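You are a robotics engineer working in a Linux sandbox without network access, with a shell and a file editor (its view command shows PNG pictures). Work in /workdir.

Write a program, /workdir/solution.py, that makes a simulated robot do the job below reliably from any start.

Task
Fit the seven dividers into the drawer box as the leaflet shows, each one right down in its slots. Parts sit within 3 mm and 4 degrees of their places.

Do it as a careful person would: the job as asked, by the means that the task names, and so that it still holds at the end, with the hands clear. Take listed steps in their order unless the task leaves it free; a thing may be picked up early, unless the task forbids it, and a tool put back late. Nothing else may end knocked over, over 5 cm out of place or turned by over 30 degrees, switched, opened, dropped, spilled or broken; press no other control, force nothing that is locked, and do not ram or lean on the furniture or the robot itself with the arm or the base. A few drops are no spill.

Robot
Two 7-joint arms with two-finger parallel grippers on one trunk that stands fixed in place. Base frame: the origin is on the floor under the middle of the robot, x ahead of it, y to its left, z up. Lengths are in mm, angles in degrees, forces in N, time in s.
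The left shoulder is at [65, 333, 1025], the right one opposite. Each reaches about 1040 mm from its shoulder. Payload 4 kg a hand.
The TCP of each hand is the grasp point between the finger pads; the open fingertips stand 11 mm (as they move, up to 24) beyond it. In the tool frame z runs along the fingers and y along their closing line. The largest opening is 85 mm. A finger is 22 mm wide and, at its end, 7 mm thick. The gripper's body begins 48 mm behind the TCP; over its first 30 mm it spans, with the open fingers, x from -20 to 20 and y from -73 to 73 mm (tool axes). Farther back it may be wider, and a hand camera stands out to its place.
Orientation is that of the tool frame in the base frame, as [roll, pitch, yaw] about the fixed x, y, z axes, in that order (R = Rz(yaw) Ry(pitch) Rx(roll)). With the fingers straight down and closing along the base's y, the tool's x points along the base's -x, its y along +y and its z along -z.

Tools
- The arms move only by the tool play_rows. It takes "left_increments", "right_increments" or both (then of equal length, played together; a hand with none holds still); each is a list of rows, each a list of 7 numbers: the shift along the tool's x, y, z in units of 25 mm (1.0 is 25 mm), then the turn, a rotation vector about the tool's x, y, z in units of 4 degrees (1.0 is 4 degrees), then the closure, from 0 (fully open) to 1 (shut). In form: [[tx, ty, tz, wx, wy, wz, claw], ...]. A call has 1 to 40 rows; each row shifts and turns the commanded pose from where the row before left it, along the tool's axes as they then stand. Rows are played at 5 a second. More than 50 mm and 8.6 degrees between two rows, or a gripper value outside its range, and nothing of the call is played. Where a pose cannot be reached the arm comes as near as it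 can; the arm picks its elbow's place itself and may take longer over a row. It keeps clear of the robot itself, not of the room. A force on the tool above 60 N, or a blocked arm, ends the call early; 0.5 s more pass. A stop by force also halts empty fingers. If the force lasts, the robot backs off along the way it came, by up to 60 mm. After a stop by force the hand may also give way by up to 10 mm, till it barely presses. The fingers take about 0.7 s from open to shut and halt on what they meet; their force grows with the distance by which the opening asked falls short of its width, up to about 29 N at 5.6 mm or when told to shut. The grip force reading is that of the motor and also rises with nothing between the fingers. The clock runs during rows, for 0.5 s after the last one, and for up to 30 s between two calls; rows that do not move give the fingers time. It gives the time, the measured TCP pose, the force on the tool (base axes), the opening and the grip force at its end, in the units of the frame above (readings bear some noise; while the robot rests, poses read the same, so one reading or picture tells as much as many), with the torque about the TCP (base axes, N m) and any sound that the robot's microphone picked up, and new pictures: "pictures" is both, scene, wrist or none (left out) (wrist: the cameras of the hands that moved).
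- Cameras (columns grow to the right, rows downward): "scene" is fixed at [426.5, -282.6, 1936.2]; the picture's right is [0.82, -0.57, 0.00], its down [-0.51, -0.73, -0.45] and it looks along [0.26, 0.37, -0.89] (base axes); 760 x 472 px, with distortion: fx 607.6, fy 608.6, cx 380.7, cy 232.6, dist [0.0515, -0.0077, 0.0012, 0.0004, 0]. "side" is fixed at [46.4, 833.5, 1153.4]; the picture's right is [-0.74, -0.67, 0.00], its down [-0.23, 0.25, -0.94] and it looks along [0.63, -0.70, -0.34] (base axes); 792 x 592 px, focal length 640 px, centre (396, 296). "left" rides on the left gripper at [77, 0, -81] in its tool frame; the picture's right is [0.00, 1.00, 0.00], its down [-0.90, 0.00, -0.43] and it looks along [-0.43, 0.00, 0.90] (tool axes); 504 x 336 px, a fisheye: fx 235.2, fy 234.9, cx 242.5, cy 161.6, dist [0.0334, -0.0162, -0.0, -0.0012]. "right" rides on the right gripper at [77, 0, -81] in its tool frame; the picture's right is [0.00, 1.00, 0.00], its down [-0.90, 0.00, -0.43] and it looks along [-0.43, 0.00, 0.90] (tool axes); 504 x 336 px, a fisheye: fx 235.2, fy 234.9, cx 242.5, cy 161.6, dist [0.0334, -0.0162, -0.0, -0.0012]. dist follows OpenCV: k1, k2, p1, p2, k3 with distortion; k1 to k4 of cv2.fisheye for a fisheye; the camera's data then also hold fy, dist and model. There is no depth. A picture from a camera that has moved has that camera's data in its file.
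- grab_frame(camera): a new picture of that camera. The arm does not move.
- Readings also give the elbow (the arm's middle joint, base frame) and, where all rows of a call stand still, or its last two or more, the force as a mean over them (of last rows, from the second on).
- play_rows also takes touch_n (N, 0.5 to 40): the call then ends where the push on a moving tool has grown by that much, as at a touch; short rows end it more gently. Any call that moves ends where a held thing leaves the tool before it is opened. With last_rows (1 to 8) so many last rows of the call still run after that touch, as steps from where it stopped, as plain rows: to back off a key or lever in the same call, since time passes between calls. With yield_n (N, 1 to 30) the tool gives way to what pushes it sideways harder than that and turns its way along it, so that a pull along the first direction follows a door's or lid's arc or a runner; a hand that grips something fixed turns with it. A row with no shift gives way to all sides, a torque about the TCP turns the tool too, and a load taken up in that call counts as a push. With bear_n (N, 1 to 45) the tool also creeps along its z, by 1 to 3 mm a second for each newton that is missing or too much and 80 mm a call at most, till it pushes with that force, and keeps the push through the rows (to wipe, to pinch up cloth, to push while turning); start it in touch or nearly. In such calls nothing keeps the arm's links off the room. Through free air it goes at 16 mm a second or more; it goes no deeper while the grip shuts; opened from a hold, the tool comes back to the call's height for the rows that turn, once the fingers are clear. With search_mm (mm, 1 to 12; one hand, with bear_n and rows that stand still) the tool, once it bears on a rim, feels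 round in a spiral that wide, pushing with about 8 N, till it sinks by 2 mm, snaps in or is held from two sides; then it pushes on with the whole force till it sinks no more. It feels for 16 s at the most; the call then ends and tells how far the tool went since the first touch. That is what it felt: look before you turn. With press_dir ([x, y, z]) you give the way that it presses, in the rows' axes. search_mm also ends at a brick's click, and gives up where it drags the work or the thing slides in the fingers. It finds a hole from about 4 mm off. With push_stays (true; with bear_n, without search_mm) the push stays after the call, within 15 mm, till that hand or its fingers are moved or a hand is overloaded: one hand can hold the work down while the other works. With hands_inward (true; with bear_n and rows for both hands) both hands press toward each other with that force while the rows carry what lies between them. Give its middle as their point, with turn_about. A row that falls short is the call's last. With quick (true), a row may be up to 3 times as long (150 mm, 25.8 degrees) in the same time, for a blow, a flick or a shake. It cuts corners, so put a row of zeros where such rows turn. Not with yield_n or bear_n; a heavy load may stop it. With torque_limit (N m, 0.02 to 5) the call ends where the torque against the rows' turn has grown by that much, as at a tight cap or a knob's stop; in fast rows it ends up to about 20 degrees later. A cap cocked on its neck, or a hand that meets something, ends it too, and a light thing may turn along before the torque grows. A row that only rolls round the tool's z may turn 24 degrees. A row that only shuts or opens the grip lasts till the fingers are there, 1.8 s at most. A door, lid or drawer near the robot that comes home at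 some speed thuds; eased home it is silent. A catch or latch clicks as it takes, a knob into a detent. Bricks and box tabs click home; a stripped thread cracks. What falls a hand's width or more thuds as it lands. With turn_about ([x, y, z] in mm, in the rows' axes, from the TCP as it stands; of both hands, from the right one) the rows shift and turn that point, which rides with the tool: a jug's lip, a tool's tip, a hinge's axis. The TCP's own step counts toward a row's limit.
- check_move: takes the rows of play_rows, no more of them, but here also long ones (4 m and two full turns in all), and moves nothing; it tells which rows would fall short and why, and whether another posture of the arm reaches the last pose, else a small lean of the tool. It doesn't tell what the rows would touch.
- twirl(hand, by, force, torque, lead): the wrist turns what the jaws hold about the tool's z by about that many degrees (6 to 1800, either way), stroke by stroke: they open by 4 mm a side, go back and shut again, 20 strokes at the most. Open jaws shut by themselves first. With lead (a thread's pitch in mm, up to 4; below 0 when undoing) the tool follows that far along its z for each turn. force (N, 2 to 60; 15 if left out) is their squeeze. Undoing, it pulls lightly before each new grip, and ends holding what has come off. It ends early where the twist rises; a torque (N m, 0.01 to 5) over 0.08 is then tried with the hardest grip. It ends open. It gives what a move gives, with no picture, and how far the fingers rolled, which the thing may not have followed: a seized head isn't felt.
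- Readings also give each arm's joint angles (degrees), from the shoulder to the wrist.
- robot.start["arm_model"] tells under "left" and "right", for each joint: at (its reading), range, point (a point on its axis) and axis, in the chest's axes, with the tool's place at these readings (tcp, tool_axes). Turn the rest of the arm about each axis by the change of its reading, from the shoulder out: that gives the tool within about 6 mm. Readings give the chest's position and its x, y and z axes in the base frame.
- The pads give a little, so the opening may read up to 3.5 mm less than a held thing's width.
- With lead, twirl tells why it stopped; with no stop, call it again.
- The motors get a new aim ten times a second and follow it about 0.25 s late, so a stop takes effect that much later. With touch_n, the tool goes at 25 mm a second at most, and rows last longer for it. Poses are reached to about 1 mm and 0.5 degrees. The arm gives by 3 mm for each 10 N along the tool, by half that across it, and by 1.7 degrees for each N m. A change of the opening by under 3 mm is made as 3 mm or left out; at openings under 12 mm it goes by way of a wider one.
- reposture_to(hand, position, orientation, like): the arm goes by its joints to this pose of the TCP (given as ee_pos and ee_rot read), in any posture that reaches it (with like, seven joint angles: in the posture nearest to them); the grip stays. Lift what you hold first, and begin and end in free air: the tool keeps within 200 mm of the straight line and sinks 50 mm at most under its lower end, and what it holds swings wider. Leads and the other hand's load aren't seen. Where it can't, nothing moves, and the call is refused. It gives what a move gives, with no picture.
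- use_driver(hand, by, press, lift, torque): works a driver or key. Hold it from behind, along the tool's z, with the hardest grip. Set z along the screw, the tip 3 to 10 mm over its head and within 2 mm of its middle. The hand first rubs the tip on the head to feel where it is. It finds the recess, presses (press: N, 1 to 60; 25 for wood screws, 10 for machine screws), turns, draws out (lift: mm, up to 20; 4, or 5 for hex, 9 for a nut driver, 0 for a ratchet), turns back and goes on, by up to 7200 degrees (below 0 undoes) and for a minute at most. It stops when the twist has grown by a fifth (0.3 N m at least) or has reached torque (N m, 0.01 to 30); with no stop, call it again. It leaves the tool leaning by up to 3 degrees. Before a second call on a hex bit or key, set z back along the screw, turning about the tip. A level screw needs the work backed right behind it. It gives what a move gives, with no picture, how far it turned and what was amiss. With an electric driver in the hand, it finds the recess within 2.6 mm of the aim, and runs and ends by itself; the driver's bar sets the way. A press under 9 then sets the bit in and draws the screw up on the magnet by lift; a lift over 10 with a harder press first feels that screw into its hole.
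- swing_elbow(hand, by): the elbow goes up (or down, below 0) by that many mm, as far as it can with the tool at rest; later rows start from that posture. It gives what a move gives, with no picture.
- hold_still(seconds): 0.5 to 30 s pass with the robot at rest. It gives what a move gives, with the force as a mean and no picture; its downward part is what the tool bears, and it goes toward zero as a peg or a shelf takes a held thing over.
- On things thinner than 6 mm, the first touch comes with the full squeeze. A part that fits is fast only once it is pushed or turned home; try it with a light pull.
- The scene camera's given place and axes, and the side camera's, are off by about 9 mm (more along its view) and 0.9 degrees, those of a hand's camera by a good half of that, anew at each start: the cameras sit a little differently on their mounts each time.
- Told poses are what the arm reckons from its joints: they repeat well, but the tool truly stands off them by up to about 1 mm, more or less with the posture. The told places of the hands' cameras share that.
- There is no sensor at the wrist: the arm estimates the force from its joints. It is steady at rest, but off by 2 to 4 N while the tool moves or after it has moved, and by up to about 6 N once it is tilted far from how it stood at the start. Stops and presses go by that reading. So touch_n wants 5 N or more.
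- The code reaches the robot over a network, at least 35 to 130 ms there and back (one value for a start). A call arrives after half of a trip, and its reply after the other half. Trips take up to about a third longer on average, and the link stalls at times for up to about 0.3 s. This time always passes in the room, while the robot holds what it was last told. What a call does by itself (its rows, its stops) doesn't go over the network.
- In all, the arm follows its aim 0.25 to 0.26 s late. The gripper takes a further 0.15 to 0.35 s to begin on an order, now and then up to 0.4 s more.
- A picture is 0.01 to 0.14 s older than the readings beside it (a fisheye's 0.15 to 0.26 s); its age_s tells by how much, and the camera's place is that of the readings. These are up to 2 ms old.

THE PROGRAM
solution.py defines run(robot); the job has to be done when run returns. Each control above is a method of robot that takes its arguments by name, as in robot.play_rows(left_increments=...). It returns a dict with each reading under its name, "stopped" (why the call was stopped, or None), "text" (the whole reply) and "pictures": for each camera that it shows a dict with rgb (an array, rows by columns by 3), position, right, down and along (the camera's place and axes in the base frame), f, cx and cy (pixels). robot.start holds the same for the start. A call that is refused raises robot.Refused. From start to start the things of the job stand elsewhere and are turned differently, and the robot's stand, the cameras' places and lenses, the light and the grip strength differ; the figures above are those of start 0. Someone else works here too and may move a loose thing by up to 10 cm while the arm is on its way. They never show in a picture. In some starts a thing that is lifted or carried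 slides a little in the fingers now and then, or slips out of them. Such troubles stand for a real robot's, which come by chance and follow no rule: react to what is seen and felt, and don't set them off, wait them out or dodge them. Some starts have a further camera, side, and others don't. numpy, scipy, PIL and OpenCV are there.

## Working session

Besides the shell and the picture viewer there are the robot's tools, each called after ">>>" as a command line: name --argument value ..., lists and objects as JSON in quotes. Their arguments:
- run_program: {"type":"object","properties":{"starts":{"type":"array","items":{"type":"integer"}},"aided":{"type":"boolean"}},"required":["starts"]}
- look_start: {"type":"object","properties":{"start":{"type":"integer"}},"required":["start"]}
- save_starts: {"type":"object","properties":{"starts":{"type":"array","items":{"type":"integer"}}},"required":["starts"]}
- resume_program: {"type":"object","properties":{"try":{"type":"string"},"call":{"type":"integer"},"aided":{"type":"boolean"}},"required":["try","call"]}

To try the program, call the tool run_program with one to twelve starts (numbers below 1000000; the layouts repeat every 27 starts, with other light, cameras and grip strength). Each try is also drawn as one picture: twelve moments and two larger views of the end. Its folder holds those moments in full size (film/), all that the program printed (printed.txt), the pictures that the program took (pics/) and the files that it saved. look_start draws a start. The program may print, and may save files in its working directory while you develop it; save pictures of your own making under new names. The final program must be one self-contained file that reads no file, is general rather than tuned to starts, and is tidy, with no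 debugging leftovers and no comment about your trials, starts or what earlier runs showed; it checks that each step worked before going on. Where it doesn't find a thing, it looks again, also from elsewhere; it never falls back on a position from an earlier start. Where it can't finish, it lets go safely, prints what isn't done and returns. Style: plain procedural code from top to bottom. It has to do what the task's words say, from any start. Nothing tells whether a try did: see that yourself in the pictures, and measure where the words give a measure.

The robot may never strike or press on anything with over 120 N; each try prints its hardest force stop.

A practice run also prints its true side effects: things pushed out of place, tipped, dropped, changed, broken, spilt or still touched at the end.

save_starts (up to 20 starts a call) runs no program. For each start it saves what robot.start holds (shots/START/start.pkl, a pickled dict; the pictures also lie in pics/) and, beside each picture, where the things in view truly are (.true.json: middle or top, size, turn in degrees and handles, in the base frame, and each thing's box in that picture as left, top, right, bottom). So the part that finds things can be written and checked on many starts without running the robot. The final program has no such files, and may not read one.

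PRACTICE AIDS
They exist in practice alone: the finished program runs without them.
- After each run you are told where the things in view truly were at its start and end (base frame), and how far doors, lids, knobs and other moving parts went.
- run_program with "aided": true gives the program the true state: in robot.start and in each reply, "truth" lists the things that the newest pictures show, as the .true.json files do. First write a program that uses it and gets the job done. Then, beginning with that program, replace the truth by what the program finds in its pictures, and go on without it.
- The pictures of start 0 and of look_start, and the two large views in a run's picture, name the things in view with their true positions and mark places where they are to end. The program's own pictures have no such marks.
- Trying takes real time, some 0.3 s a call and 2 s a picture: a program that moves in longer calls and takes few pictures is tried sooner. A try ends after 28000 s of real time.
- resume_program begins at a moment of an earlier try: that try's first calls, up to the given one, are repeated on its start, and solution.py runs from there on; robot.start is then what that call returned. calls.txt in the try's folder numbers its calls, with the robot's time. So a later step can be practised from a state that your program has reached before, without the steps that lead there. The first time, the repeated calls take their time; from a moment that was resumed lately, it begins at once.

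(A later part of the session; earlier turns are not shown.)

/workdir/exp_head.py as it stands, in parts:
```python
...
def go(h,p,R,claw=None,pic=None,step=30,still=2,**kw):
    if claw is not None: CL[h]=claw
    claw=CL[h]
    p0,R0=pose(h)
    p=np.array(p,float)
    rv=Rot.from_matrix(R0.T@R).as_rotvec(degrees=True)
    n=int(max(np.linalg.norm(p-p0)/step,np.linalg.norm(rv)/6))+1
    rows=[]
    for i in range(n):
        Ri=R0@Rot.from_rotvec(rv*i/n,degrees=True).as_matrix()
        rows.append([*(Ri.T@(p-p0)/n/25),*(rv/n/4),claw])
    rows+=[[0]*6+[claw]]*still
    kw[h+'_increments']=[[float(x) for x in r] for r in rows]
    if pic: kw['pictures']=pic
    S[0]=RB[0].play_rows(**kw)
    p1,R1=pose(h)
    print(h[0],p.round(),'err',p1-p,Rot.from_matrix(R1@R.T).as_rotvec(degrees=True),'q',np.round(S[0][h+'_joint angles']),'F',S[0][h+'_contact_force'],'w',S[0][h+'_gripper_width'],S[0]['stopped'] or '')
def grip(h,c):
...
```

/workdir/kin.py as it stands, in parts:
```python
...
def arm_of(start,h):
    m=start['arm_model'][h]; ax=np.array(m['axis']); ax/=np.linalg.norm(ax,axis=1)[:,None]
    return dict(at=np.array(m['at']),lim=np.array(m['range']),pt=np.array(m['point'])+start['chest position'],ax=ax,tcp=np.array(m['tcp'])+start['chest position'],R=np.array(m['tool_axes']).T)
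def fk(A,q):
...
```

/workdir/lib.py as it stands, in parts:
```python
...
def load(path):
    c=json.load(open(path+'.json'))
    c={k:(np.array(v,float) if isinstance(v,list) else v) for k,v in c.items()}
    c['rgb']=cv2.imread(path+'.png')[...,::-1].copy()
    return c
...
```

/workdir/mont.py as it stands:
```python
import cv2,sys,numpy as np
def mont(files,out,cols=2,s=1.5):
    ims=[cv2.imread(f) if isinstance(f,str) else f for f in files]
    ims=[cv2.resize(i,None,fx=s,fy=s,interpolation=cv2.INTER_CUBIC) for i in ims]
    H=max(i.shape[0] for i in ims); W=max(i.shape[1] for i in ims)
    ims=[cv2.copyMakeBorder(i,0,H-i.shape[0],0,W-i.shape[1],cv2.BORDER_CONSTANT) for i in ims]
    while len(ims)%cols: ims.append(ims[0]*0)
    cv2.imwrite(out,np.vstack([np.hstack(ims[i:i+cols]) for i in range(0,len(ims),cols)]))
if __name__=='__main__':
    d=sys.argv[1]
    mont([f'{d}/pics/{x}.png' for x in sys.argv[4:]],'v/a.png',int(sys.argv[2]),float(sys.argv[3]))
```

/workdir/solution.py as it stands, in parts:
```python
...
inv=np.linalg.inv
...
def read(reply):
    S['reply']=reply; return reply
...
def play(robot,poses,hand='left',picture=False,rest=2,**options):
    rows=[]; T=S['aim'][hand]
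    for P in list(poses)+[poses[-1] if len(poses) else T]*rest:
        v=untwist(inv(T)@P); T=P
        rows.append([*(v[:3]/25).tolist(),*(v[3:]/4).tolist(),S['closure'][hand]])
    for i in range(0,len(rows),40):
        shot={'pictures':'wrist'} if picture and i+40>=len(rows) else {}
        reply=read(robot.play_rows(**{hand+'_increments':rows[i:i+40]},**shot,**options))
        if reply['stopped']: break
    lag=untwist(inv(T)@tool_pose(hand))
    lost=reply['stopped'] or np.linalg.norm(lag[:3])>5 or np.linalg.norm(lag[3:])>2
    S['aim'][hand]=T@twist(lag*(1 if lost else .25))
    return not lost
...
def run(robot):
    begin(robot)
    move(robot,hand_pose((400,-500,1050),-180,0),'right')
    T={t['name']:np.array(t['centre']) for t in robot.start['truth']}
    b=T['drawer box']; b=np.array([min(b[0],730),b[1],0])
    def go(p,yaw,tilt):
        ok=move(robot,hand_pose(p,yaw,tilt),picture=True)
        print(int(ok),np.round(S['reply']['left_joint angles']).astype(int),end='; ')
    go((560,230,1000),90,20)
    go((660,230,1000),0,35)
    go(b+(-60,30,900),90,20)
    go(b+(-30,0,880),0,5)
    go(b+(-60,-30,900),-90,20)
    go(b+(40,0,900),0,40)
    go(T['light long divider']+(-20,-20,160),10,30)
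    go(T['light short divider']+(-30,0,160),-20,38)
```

```bash
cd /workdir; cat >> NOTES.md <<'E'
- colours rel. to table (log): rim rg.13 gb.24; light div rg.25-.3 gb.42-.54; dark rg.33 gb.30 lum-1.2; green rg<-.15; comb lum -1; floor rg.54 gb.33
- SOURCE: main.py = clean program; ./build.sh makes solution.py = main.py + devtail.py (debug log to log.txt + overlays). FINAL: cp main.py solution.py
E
cat > main.py <<'E'
"""Fit the seven dividers into the drawer box, in the order of the leaflet.

Everything is found in the hand camera's pictures, by fitting block models to edges.
Lengths are in mm, angles in degrees; a pose is a 4 x 4 matrix.
"""
import cv2
import numpy as np
from numpy.linalg import inv, norm
from scipy import ndimage, sparse
from scipy.sparse.csgraph import dijkstra
from scipy.spatial.transform import Rotation


# ---------------------------------------------------------------- poses

def frame(p=(0, 0, 0), rx=0, ry=0, rz=0):
    T = np.eye(4)
    T[:3, :3] = Rotation.from_euler("xyz", [rx, ry, rz], degrees=True).as_matrix()
    T[:3, 3] = p
    return T


def twist(v):
    T = np.eye(4)
    T[:3, :3] = cv2.Rodrigues(np.radians(v[3:]))[0]
    T[:3, 3] = v[:3]
    return T


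def untwist(T):
    return np.r_[T[:3, 3], Rotation.from_matrix(T[:3, :3]).as_rotvec(degrees=True)]


def apply(T, points):
    return np.asarray(points, float) @ T[:3, :3].T + T[:3, 3]


def unit(v):
    return v / (norm(v, axis=-1, keepdims=True) + 1e-12)


def raised(T, by):
    return frame((0, 0, by)) @ T


def heading(T):
    return np.degrees(np.arctan2(T[1, 0], T[0, 0]))


def hand_pose(p, yaw, tilt):
    """Fingers down, leaning by tilt toward yaw, with the camera on that side."""
    return frame(p, rz=yaw) @ frame(ry=-tilt) @ frame(rx=180)


# ---------------------------------------------------------------- the things, as blocks

TABLE = 720.0
THICK, HEIGHT = 6.0, 47.0
RIM, FLOOR = 56.0, 6.0
SLOT, FLARE = 6.6, 10.0
WRIST = 309.5
MOUNT = frame((76.9, 0, -81.2), ry=-25.5) @ frame(rz=90)
CARRY = TABLE + 150


def paint(top, x_faces, y_faces=None):
    return np.log([x_faces, y_faces or x_faces, top])


GREY, PALE, WALL, GROOVE = (165, 160, 148), (250, 222, 165), (205, 162, 95), (135, 100, 55)
WOODS = {"light": paint((228, 180, 100), (170, 122, 48)), "dark": paint((150, 102, 78), (88, 56, 36))}
GREEN = paint((48, 76, 72), (36, 46, 36))
COMB = paint((120, 110, 96), (95, 85, 72))
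BLIND = np.full((3, 3), np.nan)

# The box's x runs to the knob. A divider's x runs along it, and its origin is its middle.
# name, wood, length, notches, notches up?, seat (x, y, turn), where the fingers fit, holder, slot
LEAFLET = [
    ("light long divider", "light", 309, (-115, -75, -15, 45), True, (0, 30, 0), 12, 0, 0),
    ("dark long divider", "dark", 309, (-115, -75, 45, 100), True, (0, -45, 0), 0, 0, -42),
    ("first cross divider", "light", 229, (-45, 30), False, (-75, 0, 90), -7.5, 1, 63),
    ("second cross divider", "light", 229, (-45, 30), False, (45, 0, 90), -7.5, 1, -21),
    ("bridge divider", "light", 105, (-37.5, 37.5), False, (-115, -7.5, 90), 0, 0, 42),
    ("light short divider", "light", 99, (-35,), False, (-15, 65, 90), 4, 1, 21),
    ("dark short divider", "dark", 84, (27.5,), False, (100, -72.5, 90), -4, 1, -63),
]


def shape(blocks, step=3.0):
    """Blocks (x range, y range, z range, paint), with points strung along their edges."""
    limits = np.sort(np.array([b[:3] for b in blocks], float), axis=2)
    points, ways = [], []
    for block in limits:
        for a in range(3):
            n = max(1, int(np.ptp(block[a]) / step))
            for i, j in ((0, 0), (0, 1), (1, 0), (1, 1)):
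                P = np.zeros((n, 3))
                P[:, a] = block[a, 0] + (np.arange(n) + 0.5) / n * np.ptp(block[a])
                P[:, (a + 1) % 3], P[:, (a + 2) % 3] = block[(a + 1) % 3, i], block[(a + 2) % 3, j]
                points.append(P)
                ways.append(np.tile(np.eye(3)[a], (n, 1)))
    return dict(limits=limits, paint=np.array([b[3] for b in blocks]), points=np.vstack(points), ways=np.vstack(ways))


def spans(half, gaps, width):
    cuts = [-half] + [g + s * width / 2 for g in sorted(gaps) for s in (-1, 1)] + [half]
    return list(zip(cuts[::2], cuts[1::2]))


def box_shape():
    wall, lining, tall = paint(PALE, WALL), paint(PALE, GROOVE), (FLOOR, RIM)
    blocks = [((-162, 162), (-122, 122), (0, FLOOR), paint(WALL, WALL)),
              ((162, 180), (-135, 135), (0, 80), GREEN), ((180, 206), (-17, 17), (23, 57), BLIND)]
    for s, grooves in ((1, (-75, -15, 45)), (-1, (-75, 45, 100))):
        blocks += [((-162, 162), (s * 116, s * 122), tall, wall), ((-150, 150), (s * 115, s * 116), tall, lining),
                   ((s * 156, s * 162), (-116, 116), tall, wall), ((s * 155, s * 156), (-110, 110), tall, lining)]
        blocks += [((s * 150, s * 156), (t * 110, t * 116), tall, wall) for t in (1, -1)]
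        for z, width in (((FLOOR, RIM - 2.5), SLOT), ((RIM - 2.5, RIM), FLARE)):
            blocks += [(x, (s * 110, s * 115), z, paint(PALE, GROOVE, WALL)) for x in spans(150, grooves, width)]
            blocks += [((s * 150, s * 155), y, z, paint(PALE, WALL, GROOVE)) for y in spans(110, (-45, 30), width)]
    return shape(blocks)


def divider_shape(wood, length, notches, up):
    y, edge = (-THICK / 2, THICK / 2), HEIGHT / 2 if up else -HEIGHT / 2
    blocks = [((-length / 2, length / 2), y, (0, -edge), WOODS[wood])]
    for z, width in (((0, 0.93 * edge), SLOT), ((0.93 * edge, edge), FLARE - 1)):
        blocks += [(x, y, z, WOODS[wood]) for x in spans(length / 2, notches, width)]
    return shape(blocks, 1.5)


def holder_shape(slots):
    half = max(slots) + 21
    combs = [((-35, 35), y, (12, 26), COMB) for y in spans(half, slots, 7)]
    return shape([((-60, 60), (-half, half), (0, 12), COMB)] + combs)


def hand_shape(width):
    w, tip = width / 2, 25 - 12 * (width / 85) ** 2
    blocks = [((-39, 39), (-45, 45), (-400, -61), BLIND)]
    for s in (1, -1):
        blocks += [((-12.5, 12.5), (s * (w + 0.3), s * (w + 15)), (tip - 42, tip), BLIND),
                   ((-21, 21), (s * (0.6 * w + 2), s * (w + 32)), (-62, tip - 42), BLIND),
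                   ((-15, 15), (s * 30, s * 72), (-70, -38), BLIND)]
    return shape(blocks, 500)


# What the program knows. A thing has a shape and a pose T on its carrier "on":
# another thing, a hand's name, or None for the base frame.
S = {}


def set_up(robot):
    S.clear()
    S.update(robot=robot, reply=robot.start, closure={"left": 0.0, "right": 0.0}, shoulder={}, yaw={}, parts=[])
    S["aim"] = {hand: tool_pose(hand) for hand in ("left", "right")}
    S["eye"] = {hand: dict(T=MOUNT, on=hand) for hand in ("left", "right")}
    for hand in ("left", "right"):
        joints = np.array(robot.start["arm_model"][hand]["point"]) + robot.start["chest position"]
        S["shoulder"][hand] = np.r_[joints[0, :2], joints[1, 2]]
        S["reach"] = norm(joints[3] - joints[1]) + norm(joints[5] - joints[3])
    S["box"] = dict(shape=box_shape(), T=None, on=None)
    S["holders"] = [dict(shape=holder_shape([row[8] for row in LEAFLET if row[7] == k]), T=None, on=None) for k in (0, 1)]
    for name, wood, length, notches, up, (x, y, turn), spot, holder, slot in LEAFLET:
        S["parts"].append(dict(name=name, wood=wood, length=length, notches=notches, up=up, spot=spot,
                               shape=divider_shape(wood, length, notches, up),
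                               seat=frame((x, y, FLOOR + HEIGHT / 2), rz=turn),
                               T=frame((0, slot, 12 + HEIGHT / 2)), on=S["holders"][holder], slot=slot))


def where(thing, shot=None):
    """A thing's pose in the base frame, now or at the time of a shot; None if not known."""
    on = thing["on"]
    if thing["T"] is None or on is None:
        return thing["T"]
    if isinstance(on, str):
        return (shot["hands"][on]["T"] if shot else tool_pose(on)) @ thing["T"]
    below = where(on, shot)
    return None if below is None else below @ thing["T"]


def carried_by(thing):
    return [p for p in S["parts"] if p["on"] is thing]


# ---------------------------------------------------------------- moving

def tool_pose(hand="left"):
    return frame(S["reply"][hand + "_ee_pos"], *S["reply"][hand + "_ee_rot"])


def opening(hand="left"):
    return S["reply"][hand + "_gripper_width"]


def slack(T, hand="left"):
    """How far the poses stay inside the arm's reach and the wrist's range of turn."""
    wrist = T[..., :3, 3] - WRIST * T[..., :3, 2]
    yaw = np.degrees(np.arctan2(T[..., 0, 1], -T[..., 1, 1]))
    return np.minimum(S["reach"] - norm(wrist - S["shoulder"][hand], axis=-1), 2 * (140 - np.abs(yaw)))


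def attitude(T, near=0.0):
    angles = Rotation.from_matrix((T @ frame(rx=180))[:3, :3]).as_euler("ZXY", degrees=True)
    angles[0] = (angles[0] - near + 180) % 360 - 180 + near
    return angles


def play(poses, hand="left", rest=2, picture=False, **options):
    """Run through the poses. False if the call was stopped or the hand did not get there."""
    T, rows = S["aim"][hand], []
    for P in list(poses) + [poses[-1] if poses else T] * rest:
        step, T = untwist(inv(T) @ P), P
        rows.append([*(step[:3] / 25).tolist(), *(step[3:] / 4).tolist(), float(S["closure"][hand])])
    for i in range(0, len(rows), 40):
        wanted = {"pictures": "wrist"} if picture and i + 40 >= len(rows) else {}
        S["reply"] = S["robot"].play_rows(**{hand + "_increments": rows[i:i + 40]}, **wanted, **options)
        if S["reply"]["stopped"]:
            break
    lag = untwist(inv(T) @ tool_pose(hand))
    failed = bool(S["reply"]["stopped"]) or norm(lag[:3]) > 8 or norm(lag[3:]) > 3
    S["aim"][hand] = T @ twist(lag * (1.0 if failed else 0.2 if norm(lag[:3]) < 1.5 else 0.0))
    return not failed


def move(goal, hand="left", step=35, **options):
    """Ease to the goal, with the wrist on a straight line and turning within its range."""
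    start = S["aim"][hand]
    twisted = S["reply"][hand + "_joint angles"][6] * (-1 if hand == "left" else 1)
    a, b = attitude(start, twisted), attitude(goal)
    wrist_a, wrist_b = (T[:3, 3] - WRIST * T[:3, 2] for T in (start, goal))
    shift = max(norm(goal[:3, 3] - start[:3, 3]), norm(wrist_b - wrist_a))
    count, poses = int(1.5 * max(shift / step, norm(b - a) / 6)) + 1, []
    for s in np.arange(1, count + 1) / count:
        s, T = s * s * (3 - 2 * s), np.eye(4)
        T[:3, :3] = Rotation.from_euler("ZXY", a + s * (b - a), degrees=True).as_matrix() * [1, -1, -1]
        T[:3, 3] = wrist_a + s * (wrist_b - wrist_a) + WRIST * T[:3, 2]
        T[2, 3] = start[2, 3] + s * (goal[2, 3] - start[2, 3])
        poses.append(T)
    return play(poses, hand, **options)


def travel(goal, hand="left", **options):
    """Go up clear of everything on the table, across, and down to the goal."""
    start = S["aim"][hand]
    if start[2, 3] < CARRY - 3 and not move(raised(start, CARRY - start[2, 3]), hand, 15, rest=0):
        return False
    if goal[2, 3] < CARRY - 3 and not move(raised(goal, CARRY - goal[2, 3]), hand, rest=0):
        return False
    return move(goal, hand, **options)


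def grip(width, hand="left"):
    S["closure"][hand] = 1 - width / 85
    play([], hand, rest=3)
    return opening(hand)


def unwind(goal, hand):
    """Go to a pose high over the table and arrive with the elbow up."""
    travel(goal, hand)
    angles = Rotation.from_matrix(goal[:3, :3]).as_euler("xyz", degrees=True)
    like = [0, 30, 0, 90, 0, 40, 0]
    try:
        S["reply"] = S["robot"].reposture_to(hand=hand, position=goal[:3, 3].tolist(), orientation=angles.tolist(), like=like)
        S["aim"][hand] = tool_pose(hand)
    except S["robot"].Refused:
        pass


# ---------------------------------------------------------------- fitting models to pictures

def take_shot(camera="left"):
    picture = S["reply"].get("pictures", {}).get(camera) or S["robot"].grab_frame(camera=camera)["pictures"][camera]
    hands = {h: dict(T=tool_pose(h), on=None, shape=hand_shape(opening(h))) for h in ("left", "right")}
    light = ((picture["rgb"] / 255.0) ** 1.6).astype(np.float32)
    return dict(picture=picture, light=light, hands=hands, camera=camera, eye=S["eye"][camera])


def look_from(pose, hand="left"):
    travel(pose, hand, picture=True)
    return take_shot(hand)


def pixels(picture, q):
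    """Project points that are given in the camera's frame."""
    d = picture.get("dist", np.zeros(5))
    if picture.get("model") == "fisheye":
        r = np.hypot(q[:, 0], q[:, 1]) + 1e-9
        t = np.arctan2(r, q[:, 2])
        k = t * (1 + d[0] * t ** 2 + d[1] * t ** 4 + d[2] * t ** 6 + d[3] * t ** 8) / r
        x, y = q[:, 0] * k, q[:, 1] * k
    else:
        x, y = np.clip(q[:, :2] / np.maximum(q[:, 2:], 1e-3), -1.2, 1.2).T
        r2 = x * x + y * y
        k = 1 + d[0] * r2 + d[1] * r2 ** 2 + d[4] * r2 ** 3
        x, y = x * k + 2 * d[2] * x * y + d[3] * (r2 + 2 * x * x), y * k + d[2] * (r2 + 2 * y * y) + 2 * d[3] * x * y
    return np.stack([picture["f"] * x + picture["cx"], picture.get("fy", picture["f"]) * y + picture["cy"]], 1)


def in_picture(picture, uv, margin=4):
    rows, columns = picture["rgb"].shape[:2]
    inside = np.all((uv > margin) & (uv < np.array([columns, rows]) - 1 - margin), axis=1)
    if picture.get("model") == "fisheye":
        inside &= norm(uv - [picture["cx"], picture["cy"]], axis=1) < 1.04 * picture["f"] - margin
    return inside


def sample(image, uv):
    return np.stack([ndimage.map_coordinates(image[..., c], [uv[..., 1], uv[..., 0]], order=1, mode="nearest")
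                     for c in range(image.shape[2])], -1)


def seen_from(shot, thing):
    return inv(where(shot["eye"], shot)) @ where(thing, shot)


def scenery(shot, things=None):
    """The hands and the known things as (shape, pose in the camera's frame)."""
    things = [S["box"]] + S["holders"] + S["parts"] if things is None else things
    return [(t["shape"], seen_from(shot, t)) for t in things + list(shot["hands"].values()) if where(t, shot) is not None]


def cast(rays, scene):
    """Depth and expected colour along rays from the camera."""
    depth, colour = np.full(len(rays), np.inf), np.tile(np.log(GREY), (len(rays), 1))
    for form, T in scene:
        slope = (1 / ((rays @ T[:3, :3]).T + 1e-12)).astype(np.float32)
        limits = (form["limits"] + (T[:3, :3].T @ T[:3, 3])[:, None]).astype(np.float32)
        a, b = limits[:, :, 0].min(0)[:, None] * slope, limits[:, :, 1].max(0)[:, None] * slope
        near = np.nonzero(np.maximum(np.minimum(a, b).max(0), 0) < np.maximum(a, b).min(0))[0]
        if len(near):
            a, b = limits[:, :, :1] * slope[:, near], limits[:, :, 1:] * slope[:, near]
            faces = np.minimum(a, b)
            enter = faces.max(1)
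            enter[(enter > np.maximum(a, b).min(1)) | (enter < 0)] = np.inf
            block, n = enter.argmin(0), np.arange(len(near))
            hit = enter[block, n] < depth[near]
            depth[near[hit]] = enter[block, n][hit]
            colour[near[hit]] = form["paint"][block, faces[block, :, n].argmax(1)][hit]
    return depth, colour


def outline(shot, thing, scene):
    """Points of the thing that should show as edges: with their pixels, normals and steps in colour."""
    picture, form, T = shot["picture"], thing["shape"], seen_from(shot, thing)
    q, way = apply(T, form["points"]), form["ways"] @ T[:3, :3].T
    distance, ray = norm(q, axis=1), unit(q)
    side = np.cross(ray, way)
    thinned = np.arange(len(q)) * 0.618 % 1 < picture["f"] * norm(side, axis=1) / distance
    i = np.nonzero(thinned & (q[:, 2] > 0) & in_picture(picture, pixels(picture, q)))[0]
    side = unit(side) / picture["f"]
    (d1, c1), (d2, c2) = (cast(ray[i] + s * side[i], scene) for s in (-0.02, 0.02))
    keep = (np.abs(c2 - c1).max(1) > 0.1) & (np.abs(np.minimum(d1, d2) - distance[i]) < 1.0)
    i, c1, c2 = i[keep], c1[keep], c2[keep]
    keep = np.ones(len(i), bool)
    for s, colour in ((-2, c1), (2, c2)):
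        keep &= np.abs(cast(ray[i] + s * side[i], scene)[1] - colour).max(1) < 0.05
    i = i[keep]
    uv = pixels(picture, q[i])
    normal = unit(pixels(picture, q[i] + 0.1 * way[i]) - uv)[:, ::-1] * [1, -1]
    normal *= np.sign(np.sum(normal * (pixels(picture, ray[i] + side[i]) - uv), 1))[:, None]
    return form["points"][i], uv, normal, (c2 - c1)[keep]


def stress_hue(colour):
    mean = colour.mean(-1, keepdims=True)
    return mean + 2.5 * (colour - mean)


def find_edges(shot, uv, normal, step, reach):
    """Where along each normal the expected step in colour really is, and how clear it is."""
    s, profile = np.arange(-reach - 1.5, reach + 1.6, 0.5), 0
    for k in (-1.2, 0, 1.2):
        grid = ((uv + k * normal[:, ::-1] * [1, -1])[:, None] + s[:, None] * normal[:, None]).astype(np.float32)
        profile = profile + cv2.remap(shot["light"], grid, None, cv2.INTER_CUBIC, borderMode=cv2.BORDER_REPLICATE) / 3
    level = 1.6 * (profile[:, len(s) // 2 - 4:len(s) // 2 + 5].mean(1, keepdims=True) + 0.02)
    slope, s = (profile[:, 4:] + profile[:, 3:-1] - profile[:, 1:-3] - profile[:, :-4]) / 2, s[2:-2]
    score = np.sum(stress_hue(slope / level) * unit(stress_hue(step))[:, None], 2)
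    peak = (score[:, 1:-1] >= score[:, :-2]) & (score[:, 1:-1] > np.maximum(score[:, 2:], 0))
    k, i = 1 + np.argmax(peak * score[:, 1:-1] * np.exp(-0.5 * (s[1:-1] / reach) ** 2), 1), np.arange(len(uv))
    a, b, c = score[i, k - 1], score[i, k], score[i, k + 1]
    clear = peak[i, k - 1] * np.clip((b - 0.04) / 0.15, 0, 1)
    offset = np.where(clear > 0, s[k] + 0.25 * (a - c) / np.minimum(a - 2 * b + c, -1e-6), 0)
    return uv + offset[:, None] * normal, clear


def fit(shots, targets, free, reaches=(5, 3, 2, 1.5)):
    """Shift the free things, given as (thing, spread of its six coordinates), till the targets' edges fit.

    Each target is left with "agree", the share of its edge points that were found where the model has them.
    """
    free = free + [(shot["hands"][shot["camera"]], (0.3, 0.3, 0.3, 0.08, 0.08, 0.08)) for shot in shots]
    priors = [thing["T"] for thing, _ in free]
    spread = np.concatenate([s for _, s in free]) + 1e-4
    x = np.zeros(len(spread))
    for reach in reaches:
        found = []
        for shot in shots:
            scene = scenery(shot)
            for thing in targets:
                points, uv, normal, step = outline(shot, thing, scene)
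                if len(points):
                    found.append((shot, thing, points, normal, *find_edges(shot, uv, normal, step, reach)))
        for _ in range(4):
            H, g, misses = np.diag(1 / spread ** 2), -x / spread ** 2, []
            for shot, thing, points, normal, uv, clear in found:
                T = seen_from(shot, thing)
                q = apply(T, points)
                at = pixels(shot["picture"], q)
                miss, J = np.sum(normal * (at - uv), 1), np.zeros((len(q), len(x)))
                pull = np.stack([np.sum(normal * (pixels(shot["picture"], q + 0.01 * e) - at), 1) for e in np.eye(3)], 1)
                for k, (node, _) in enumerate(free):
                    kept = node["T"]
                    for j in np.nonzero(spread[6 * k:6 * k + 6] > 1e-3)[0]:
                        node["T"] = priors[k] @ twist(x[6 * k:6 * k + 6] + 0.01 * np.eye(6)[j])
                        change = seen_from(shot, thing) - T
                        if np.abs(change).max() < 1e-9:
                            break
                        J[:, 6 * k + j] = np.sum(pull * apply(change, points), 1) * 1e4
                    node["T"] = kept
                weight = clear / (1 + (miss / (0.3 * reach)) ** 2) / (0.6 * reach) ** 2
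                H, g = H + J.T @ (J * weight[:, None]), g - J.T @ (weight * miss)
                misses.append((thing, (clear > 0) & (np.abs(miss) < 0.9)))
            x += np.linalg.solve(H, g)
            for k, (node, _) in enumerate(free):
                node["T"] = priors[k] @ twist(x[6 * k:6 * k + 6])
    for target in targets:
        good = np.concatenate([[]] + [m for thing, m in misses if thing is target])
        target["agree"] = good.sum() / max(len(good), 12)
    return min(target["agree"] for target in targets)


# ---------------------------------------------------------------- finding things on the table

CELL = 4.0
MAP_X, MAP_Y = np.arange(400, 1120, CELL), np.arange(-400, 850, CELL)


def ramp(value, low, high):
    return np.clip((value - low) / (high - low), 0, 1)


def tones(shot):
    """Per pixel: brightness, red over green and green over blue, relative to the table top."""
    if "tones" not in shot:
        log = np.log(cv2.GaussianBlur(shot["picture"]["rgb"].astype(np.float32), (0, 0), 0.7) + 4)
        image = np.stack([log[..., 1], log[..., 0] - log[..., 1], log[..., 1] - log[..., 2]], -1)
        grey = image[(np.abs(image[..., 1]) < 0.2) & (np.abs(image[..., 2]) < 0.18) & (image[..., 0] > 4.4)]
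        shot["tones"] = image - (np.median(grey, 0) if len(grey) > 500 else [5, 0, 0])
    return shot["tones"]


def from_above(shot, image, z, hidden_by):
    """The image laid onto the level z of the map; NaN where that is out of sight."""
    x, y = np.meshgrid(MAP_X, MAP_Y, indexing="ij")
    q = apply(inv(where(shot["eye"], shot)), np.c_[x.ravel(), y.ravel(), np.full(x.size, z)])
    uv = pixels(shot["picture"], q)
    values = sample(image, uv)
    hidden = cast(unit(q), scenery(shot, hidden_by))[0] < norm(q, axis=1) + 1
    values[hidden | ~in_picture(shot["picture"], uv)] = np.nan
    return values.reshape(x.shape + (-1,))


def colour_maps(shots, z, hidden_by):
    """How surely each cell at the level z looks like wood, light or dark wood, green or holder."""
    layers = []
    for shot in shots:
        bright, red, yellow = np.moveaxis(tones(shot), -1, 0)
        wood = ramp(red + yellow, 0.14, 0.3) * ramp(red - yellow, 0.25, 0.12)
        dark = ramp(red - yellow, -0.12, -0.03) * ramp(bright, -0.1, -0.35)
        green = ramp(red, -0.05, -0.15) * ramp(bright, -0.3, -0.55)
        comb = ramp(bright, -0.35, -0.65) * ramp(red + yellow, 0.45, 0.3)
        layers.append(from_above(shot, np.stack([wood, wood * (1 - dark), wood * dark, green, comb], -1), z, hidden_by))
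    layers = np.array(layers)
    mean = np.nansum(layers, 0) / np.maximum(np.isfinite(layers).sum(0), 1)
    mean[..., 0] = (mean[..., 0] + np.nan_to_num(np.fmin.reduce(layers[..., 0], 0))) / 2
    mean = cv2.GaussianBlur(mean.astype(np.float32), (0, 0), 0.7)
    return dict(zip(("wood", "light", "dark", "green", "comb"), np.moveaxis(mean, -1, 0)))


def line(a, b, step=12):
    return np.linspace(a, b, int(norm(np.subtract(b, a)) / step) + 2)


def ring(x0, x1, half):
    corners = [(x0, -half), (x1, -half), (x1, half), (x0, half), (x0, -half)]
    return np.vstack([line(a, b, 20) for a, b in zip(corners, corners[1:])])


def search(shots, probes, hidden_by=(), near=None):
    """Best pose on the table for probes (points, height, colour, weight), and its score."""
    maps = {z: colour_maps(shots, TABLE + z, list(hidden_by)) for z in {p[1] for p in probes}}
    padded = {(z, colour): np.pad(maps[z][colour], 60) for _, z, colour, _ in probes}
    allowed = True if near is None else np.hypot(MAP_X[:, None] - near[0], MAP_Y - near[1]) < near[2]
    best, pose = -np.inf, None
    for yaw in range(-180, 180, 3):
        score, turn = np.zeros((len(MAP_X), len(MAP_Y)), np.float32), frame(rz=yaw)[:2, :2]
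        for points, z, colour, weight in probes:
            total = np.zeros_like(score)
            for i, j in np.rint(points @ turn.T / CELL).astype(int) + 60:
                total += padded[z, colour][i:i + len(MAP_X), j:j + len(MAP_Y)]
            score += total * (weight / len(points))
        score = np.where(allowed, score, -np.inf)
        if score.max() > best:
            i, j = np.unravel_index(score.argmax(), score.shape)
            best, pose = score.max(), frame((MAP_X[i], MAP_Y[j], TABLE), rz=yaw)
    return pose, best / sum(max(p[3], 0) for p in probes)


def box_probes():
    return [(ring(-156, 156, 116), RIM, "wood", 1), (ring(-172, 172, 132), RIM, "wood", -1),
            (line((171, -130), (171, 130)), 80, "green", 0.6)]


def holder_probes(holder):
    probes, top = [], 12 + HEIGHT
    for part in carried_by(holder):
        h, y = part["length"] / 2, part["slot"]
        spine = line((4 - h, y), (h - 4, y))
        ends = np.array([(s * (h + d), y) for s in (-1, 1) for d in (8, 16)])
        probes += [(spine, top - 2, part["wood"], 1), (spine, top - 25, "wood", 1), (ends, top - 2, "wood", -0.7),
                   (np.vstack([spine + (0, 16), spine - (0, 16)]), top - 2, "wood", -1)]
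    half = holder["shape"]["limits"][0, 1, 1]
    return probes + [(ring(-25, 25, half - 8), 26, "comb", 1)]


def check_direction(part, shots):
    """Turn the model end for end if the notches show where they would then be."""
    contrast = []
    for sign in (1, -1):
        steps = [0.0]
        for shot in shots:
            T, scene = seen_from(shot, part), scenery(shot)
            face = np.sign(inv(T)[1, 3]) * THICK / 2
            heights = (12, 17, 21) if part["up"] else (-3, -6, -12, -18)
            q = [apply(T, [(sign * x + dx, face, z) for x in part["notches"] for z in heights]) for dx in (-8, 0, 8)]
            uv = [pixels(shot["picture"], p) for p in q]
            shown = in_picture(shot["picture"], uv[1])
            for p in q:
                shown &= cast(unit(p), scene)[0] > norm(p, axis=1) - 1
            a, b, c = (sample(tones(shot), u[shown]) * [1, 2, 2] for u in uv)
            steps += list(np.minimum(norm(b - a, axis=1), norm(b - c, axis=1)))
        contrast.append(np.mean(steps))
    if contrast[1] > 2 * contrast[0] + 0.04:
        part["T"] = part["T"] @ frame(rz=180)
    return contrast


def fit_box(shots, reaches=(8, 5, 3, 2, 1.5)):
    return fit(shots, [S["box"]], [(S["box"], (15, 15, 0.3, 0.03, 0.03, 3))], reaches) > 0.6


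def fit_holder(holder, shots):
    parts = carried_by(holder)
    fit(shots, parts, [(holder, (10, 10, 0.2, 0, 0, 3))], (8, 6, 4))
    return fit(shots, parts, [(holder, (1, 2, 0.2, 0, 0, 1))] + [(p, (3, 0.3, 0, 1, 0, 0.3)) for p in parts], (4, 3, 2, 1.5))


def overview(shift=0):
    """Three pictures from high up that cover the part of the table within reach."""
    y = S["shoulder"]["left"][1]
    return [look_from(hand_pose((x + shift, y + dy, TABLE + 280), 0, 35)) for x, dy in ((690, -100), (690, 170), (640, -380))]


def calibrate(first):
    """Learn how the camera sits on the hand, from pictures of the box from several sides."""
    box, eye, shots = S["box"], S["eye"]["left"], [first]
    free = [(box, (10, 10, 2, 0.1, 0.1, 2)), (eye, (5, 5, 5, 0.6, 0.6, 0.6))]
    for dx, dy, yaw, tilt in ((40, 0, 0, 35), (-60, 30, 90, 20), (-30, 0, 0, 5), (-60, -30, -90, 20)):
        pose = hand_pose(box["T"][:3, 3] + (dx, dy, 180), yaw, tilt)
        while slack(pose) < 30:
            pose[:2, 3] += 10 * unit(S["shoulder"]["left"][:2] - pose[:2, 3])
        shots.append(look_from(pose))
        fit(shots, [box], free, (12, 8, 5, 3))
    return fit(shots, [box], free, (3, 2, 1.5)) > 0.6


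def survey():
    """Find the box, the holders and the free room on the table."""
    box = S["box"]
    for shift in (0, -60, 40):
        shots = overview(shift)
        for holder in S["holders"]:
            holder["T"] = None
        box["T"] = search(shots, box_probes())[0]
        fit_box(shots, (10, 8, 5, 3))
        if not S.get("calibrated"):
            S["calibrated"] = calibrate(shots[0])
            if not S["calibrated"]:
                S["eye"]["left"]["T"] = MOUNT
                continue
        if not fit_box(shots):
            continue
        found = True
        for holder in sorted(S["holders"], key=lambda h: -sum(p["length"] for p in carried_by(h))):
            if carried_by(holder):
                known = [box] + [p for p in S["parts"] if where(p) is not None]
                holder["T"] = search(shots, holder_probes(holder), known)[0]
                close = [look_from(holder_view(holder, side)) for side in (40, -40)]
                found &= fit_holder(holder, close) > 0.5
                for part in carried_by(holder):
                    check_direction(part, close)
        if found:
            map_table(shots)
            return True
    return False


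def holder_view(holder, side):
    middle = apply(holder["T"], (0, side, 170))
    outward = middle[:2] - S["shoulder"]["left"][:2]
    pose = hand_pose(middle, 0.5 * np.degrees(np.arctan2(outward[1], outward[0])), 33)
    while slack(pose) < 30:
        pose[:2, 3] -= 10 * unit(outward)
    return pose


def map_table(shots):
    """Keep, for each cell, the distance to the table's edge and to whatever else stands on it."""
    known, plain, busy = [S["box"]] + S["holders"] + S["parts"], False, False
    for shot in shots:
        image = tones(shot)
        ink = cv2.morphologyEx(image[..., 0].astype(np.float32), cv2.MORPH_BLACKHAT, np.ones((5, 5), np.uint8))
        odd = (np.hypot(image[..., 1], image[..., 2]) > 0.22) | (image[..., 0] < -1.0) | (ink > 0.25)
        cells = from_above(shot, odd[..., None].astype(float), TABLE, known)[..., 0]
        sure = ~ndimage.binary_dilation(np.isnan(cells), iterations=3)
        plain, busy = plain | (cells < 0.1), busy | (sure & (cells > 0.5))
    labels, _ = ndimage.label(ndimage.binary_opening(plain, iterations=3))
    sizes = np.bincount(labels.ravel())
    cells = np.argwhere((labels > 0) & (sizes[labels] > 0.15 * sizes[1:].max()))
    top = cv2.fillConvexPoly(np.zeros(plain.shape, np.uint8), cv2.convexHull(cells[:, ::-1].astype(np.int32)), 1)
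    S["edge"] = CELL * ndimage.distance_transform_edt(top)
    busy = ndimage.binary_opening(busy & (S["edge"] > 20), np.ones((2, 2)))
    S["clutter"] = CELL * ndimage.distance_transform_edt(~busy) - 32


# ---------------------------------------------------------------- bringing the box within reach

def grasps(part):
    """Ways to take the divider by its faces from above: (pose in its frame, how awkward it is)."""
    ways = []
    for side in (1, -1):
        for tilt in range(0, 46, 5):
            spot = (part["spot"] - side * 11 * np.sin(np.radians(tilt)), 0, HEIGHT / 2 - 2 + tilt / 5)
            ways.append((hand_pose(spot, 90 - 90 * side, tilt), abs(tilt - 25) / 10))
    return ways


def strain(room):
    return np.where(room < 12, 1000 + 12 - room, np.maximum(45 - room, 0) ** 2 / 100)


def grasp_costs(part, boxes):
    """Cost of each grasp for each pose of the box; over 1000 where the arm cannot do it."""
    costs, lift = [], frame((0, 0, CARRY - TABLE - 55))
    for grasp, awkward in grasps(part):
        pick, seat = where(part) @ grasp, part["seat"] @ grasp
        room = min(slack(pick), slack(lift @ pick)), np.minimum(slack(boxes @ seat), slack(boxes @ (lift @ seat)))
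        costs.append(awkward + strain(room[0]) / 2 + strain(room[1]))
    return np.array(costs)


def look_up(field, points):
    i = np.clip(np.rint((points[..., 0] - MAP_X[0]) / CELL).astype(int), 0, len(MAP_X) - 1)
    j = np.clip(np.rint((points[..., 1] - MAP_Y[0]) / CELL).astype(int), 0, len(MAP_Y) - 1)
    return field[i, j]


def free_room():
    """For each cell, the distance to the nearest thing other than the box."""
    taken = np.zeros(S["clutter"].shape, bool)
    for thing in S["holders"] + [p for p in S["parts"] if p["on"] is not S["box"] and not isinstance(p["on"], str)]:
        if where(thing) is not None:
            points = apply(where(thing), thing["shape"]["points"])
            cells = np.rint((points[:, 1::-1] - [MAP_Y[0], MAP_X[0]]) / CELL).astype(np.int32)
            taken |= cv2.fillConvexPoly(np.zeros(taken.shape, np.uint8), cv2.convexHull(cells), 1) > 0
    signed = ndimage.distance_transform_edt(~taken) - ndimage.distance_transform_edt(taken)
    return np.minimum(S["clutter"], CELL * signed)


def plan_box(parts):
    """Poses that slide the box, clear of other things, to where these dividers can all be fitted."""
    steps = np.arange(-200, 101, 10), np.arange(-120, 121, 10), np.arange(0, 360, 5)
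    dx, dy, turn = (g.ravel() for g in np.meshgrid(*steps, indexing="ij"))
    boxes = np.tile(np.eye(4), (len(dx), 1, 1))
    boxes[:, :3, :3] = Rotation.from_euler("z", (heading(S["box"]["T"]) + turn)[:, None], degrees=True).as_matrix()
    boxes[:, :3, 3] = S["box"]["T"][:3, 3] + np.c_[dx, dy, 0 * dx]
    room, clearance = free_room(), np.inf
    for point in np.vstack([ring(-162, 162, 122), line((180, -135), (180, 135)), [(162, 135), (162, -135), (206, 0)]]):
        clearance = np.minimum(clearance, look_up(room, boxes[:, :2, :2] @ point + boxes[:, :2, 3]))
    support = look_up(S["edge"], boxes[:, :2, 3])
    toll = 1 + np.maximum(30 - clearance, 0) ** 2 / 30 + np.maximum(120 - support, 0) ** 2 / 100
    toll += 300 * (clearance < 4) + 1e4 * (support < 75)
    index = np.arange(len(dx)).reshape([len(s) for s in steps])
    links = []
    for way in np.ndindex(3, 3, 3):
        way = np.array(way) - 1
        if tuple(way) > (0, 0, 0):
            a, b = index.ravel(), np.roll(index, -way, (0, 1, 2)).ravel()
            inside = (np.abs(dx[a] - dx[b]) < 11) & (np.abs(dy[a] - dy[b]) < 11)
            links.append((a[inside], b[inside], (norm(way * [10, 10, 14]) * (toll[a] + toll[b]) / 2)[inside]))
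    a, b, length = (np.concatenate(column) for column in zip(*links))
    start = np.nonzero((dx == 0) & (dy == 0) & (turn == 0))[0][0]
    graph = sparse.csr_matrix((length, (a, b)), (len(dx), len(dx)))
    effort, before = dijkstra(graph, directed=False, indices=start, return_predecessors=True)
    cost = effort / 60 + 2 * (effort > 0) + np.maximum(35 - clearance, 0) / 5 + np.maximum(150 - support, 0) / 4
    for part in parts:
        cost += grasp_costs(part, boxes).min(0)
    path = [cost.argmin()]
    while path[-1] != start:
        path.append(before[path[-1]])
    path = np.array(path[::-1])
    track = np.c_[dx[path], dy[path], np.unwrap(turn[path], period=360)].astype(float)
    track[1:-1] = (track[:-2] + track[1:-1] + track[2:]) / 3
    return [frame((x, y, 0)) @ S["box"]["T"] @ frame(rz=t) for x, y, t in track]


def wall_grasps():
    """Ways to pinch a wall of the box between its slots: (pose in the box's frame, thickness)."""
    spots = [(x, y, RIM, 0, 12) for x in (-45, 15, 72, -115) for y in (116, -116)]
    spots += [(-156, y, RIM, 90, 12) for y in (-7, 70, -78)] + [(171, y, 88, 90, 18) for y in (45, -45)]
    return [(frame((x, y, z), rz=along + flip) @ hand_pose((-11 * np.sin(np.radians(tilt)), 0, tilt / 4 - 6), 0, tilt), thick)
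            for x, y, z, along, thick in spots for flip in (0, 180) for tilt in (10, 20, 30)]


def drag_box(path):
    """Pinch a wall and slide the box along the path, as far as this hold reaches and the box follows."""
    box, room, choices = S["box"], free_room(), []
    for grasp, thick in wall_grasps():
        poses = np.array(path) @ grasp
        fine = np.minimum(slack(poses), look_up(room, poses[:, :2, 3]) - 15)
        fine[0] = min(fine[0], slack(raised(poses[0], CARRY - poses[0, 2, 3])), look_up(room, poses[0, :2, 3]) - 30)
        count = np.argmin(np.r_[fine > 12, False])
        if count > 1:
            choices.append((count + min(fine[:count].min(), 40) / 20 - norm(grasp[:2, 3]) / 30, count, grasp, thick))
    if not choices:
        return False
    _, count, grasp, thick = max(choices, key=lambda c: c[0])
    S["closure"]["left"] = 1 - (thick + 20) / 85
    before = box["T"]
    if not fit_box([look_from(raised(box["T"] @ grasp, 70))]) or box_gap(before) > 6:
        return False
    held = move(box["T"] @ grasp, step=8, touch_n=12) and abs(grip(0) - thick) < 4
    done = 1
    while held and done < count:
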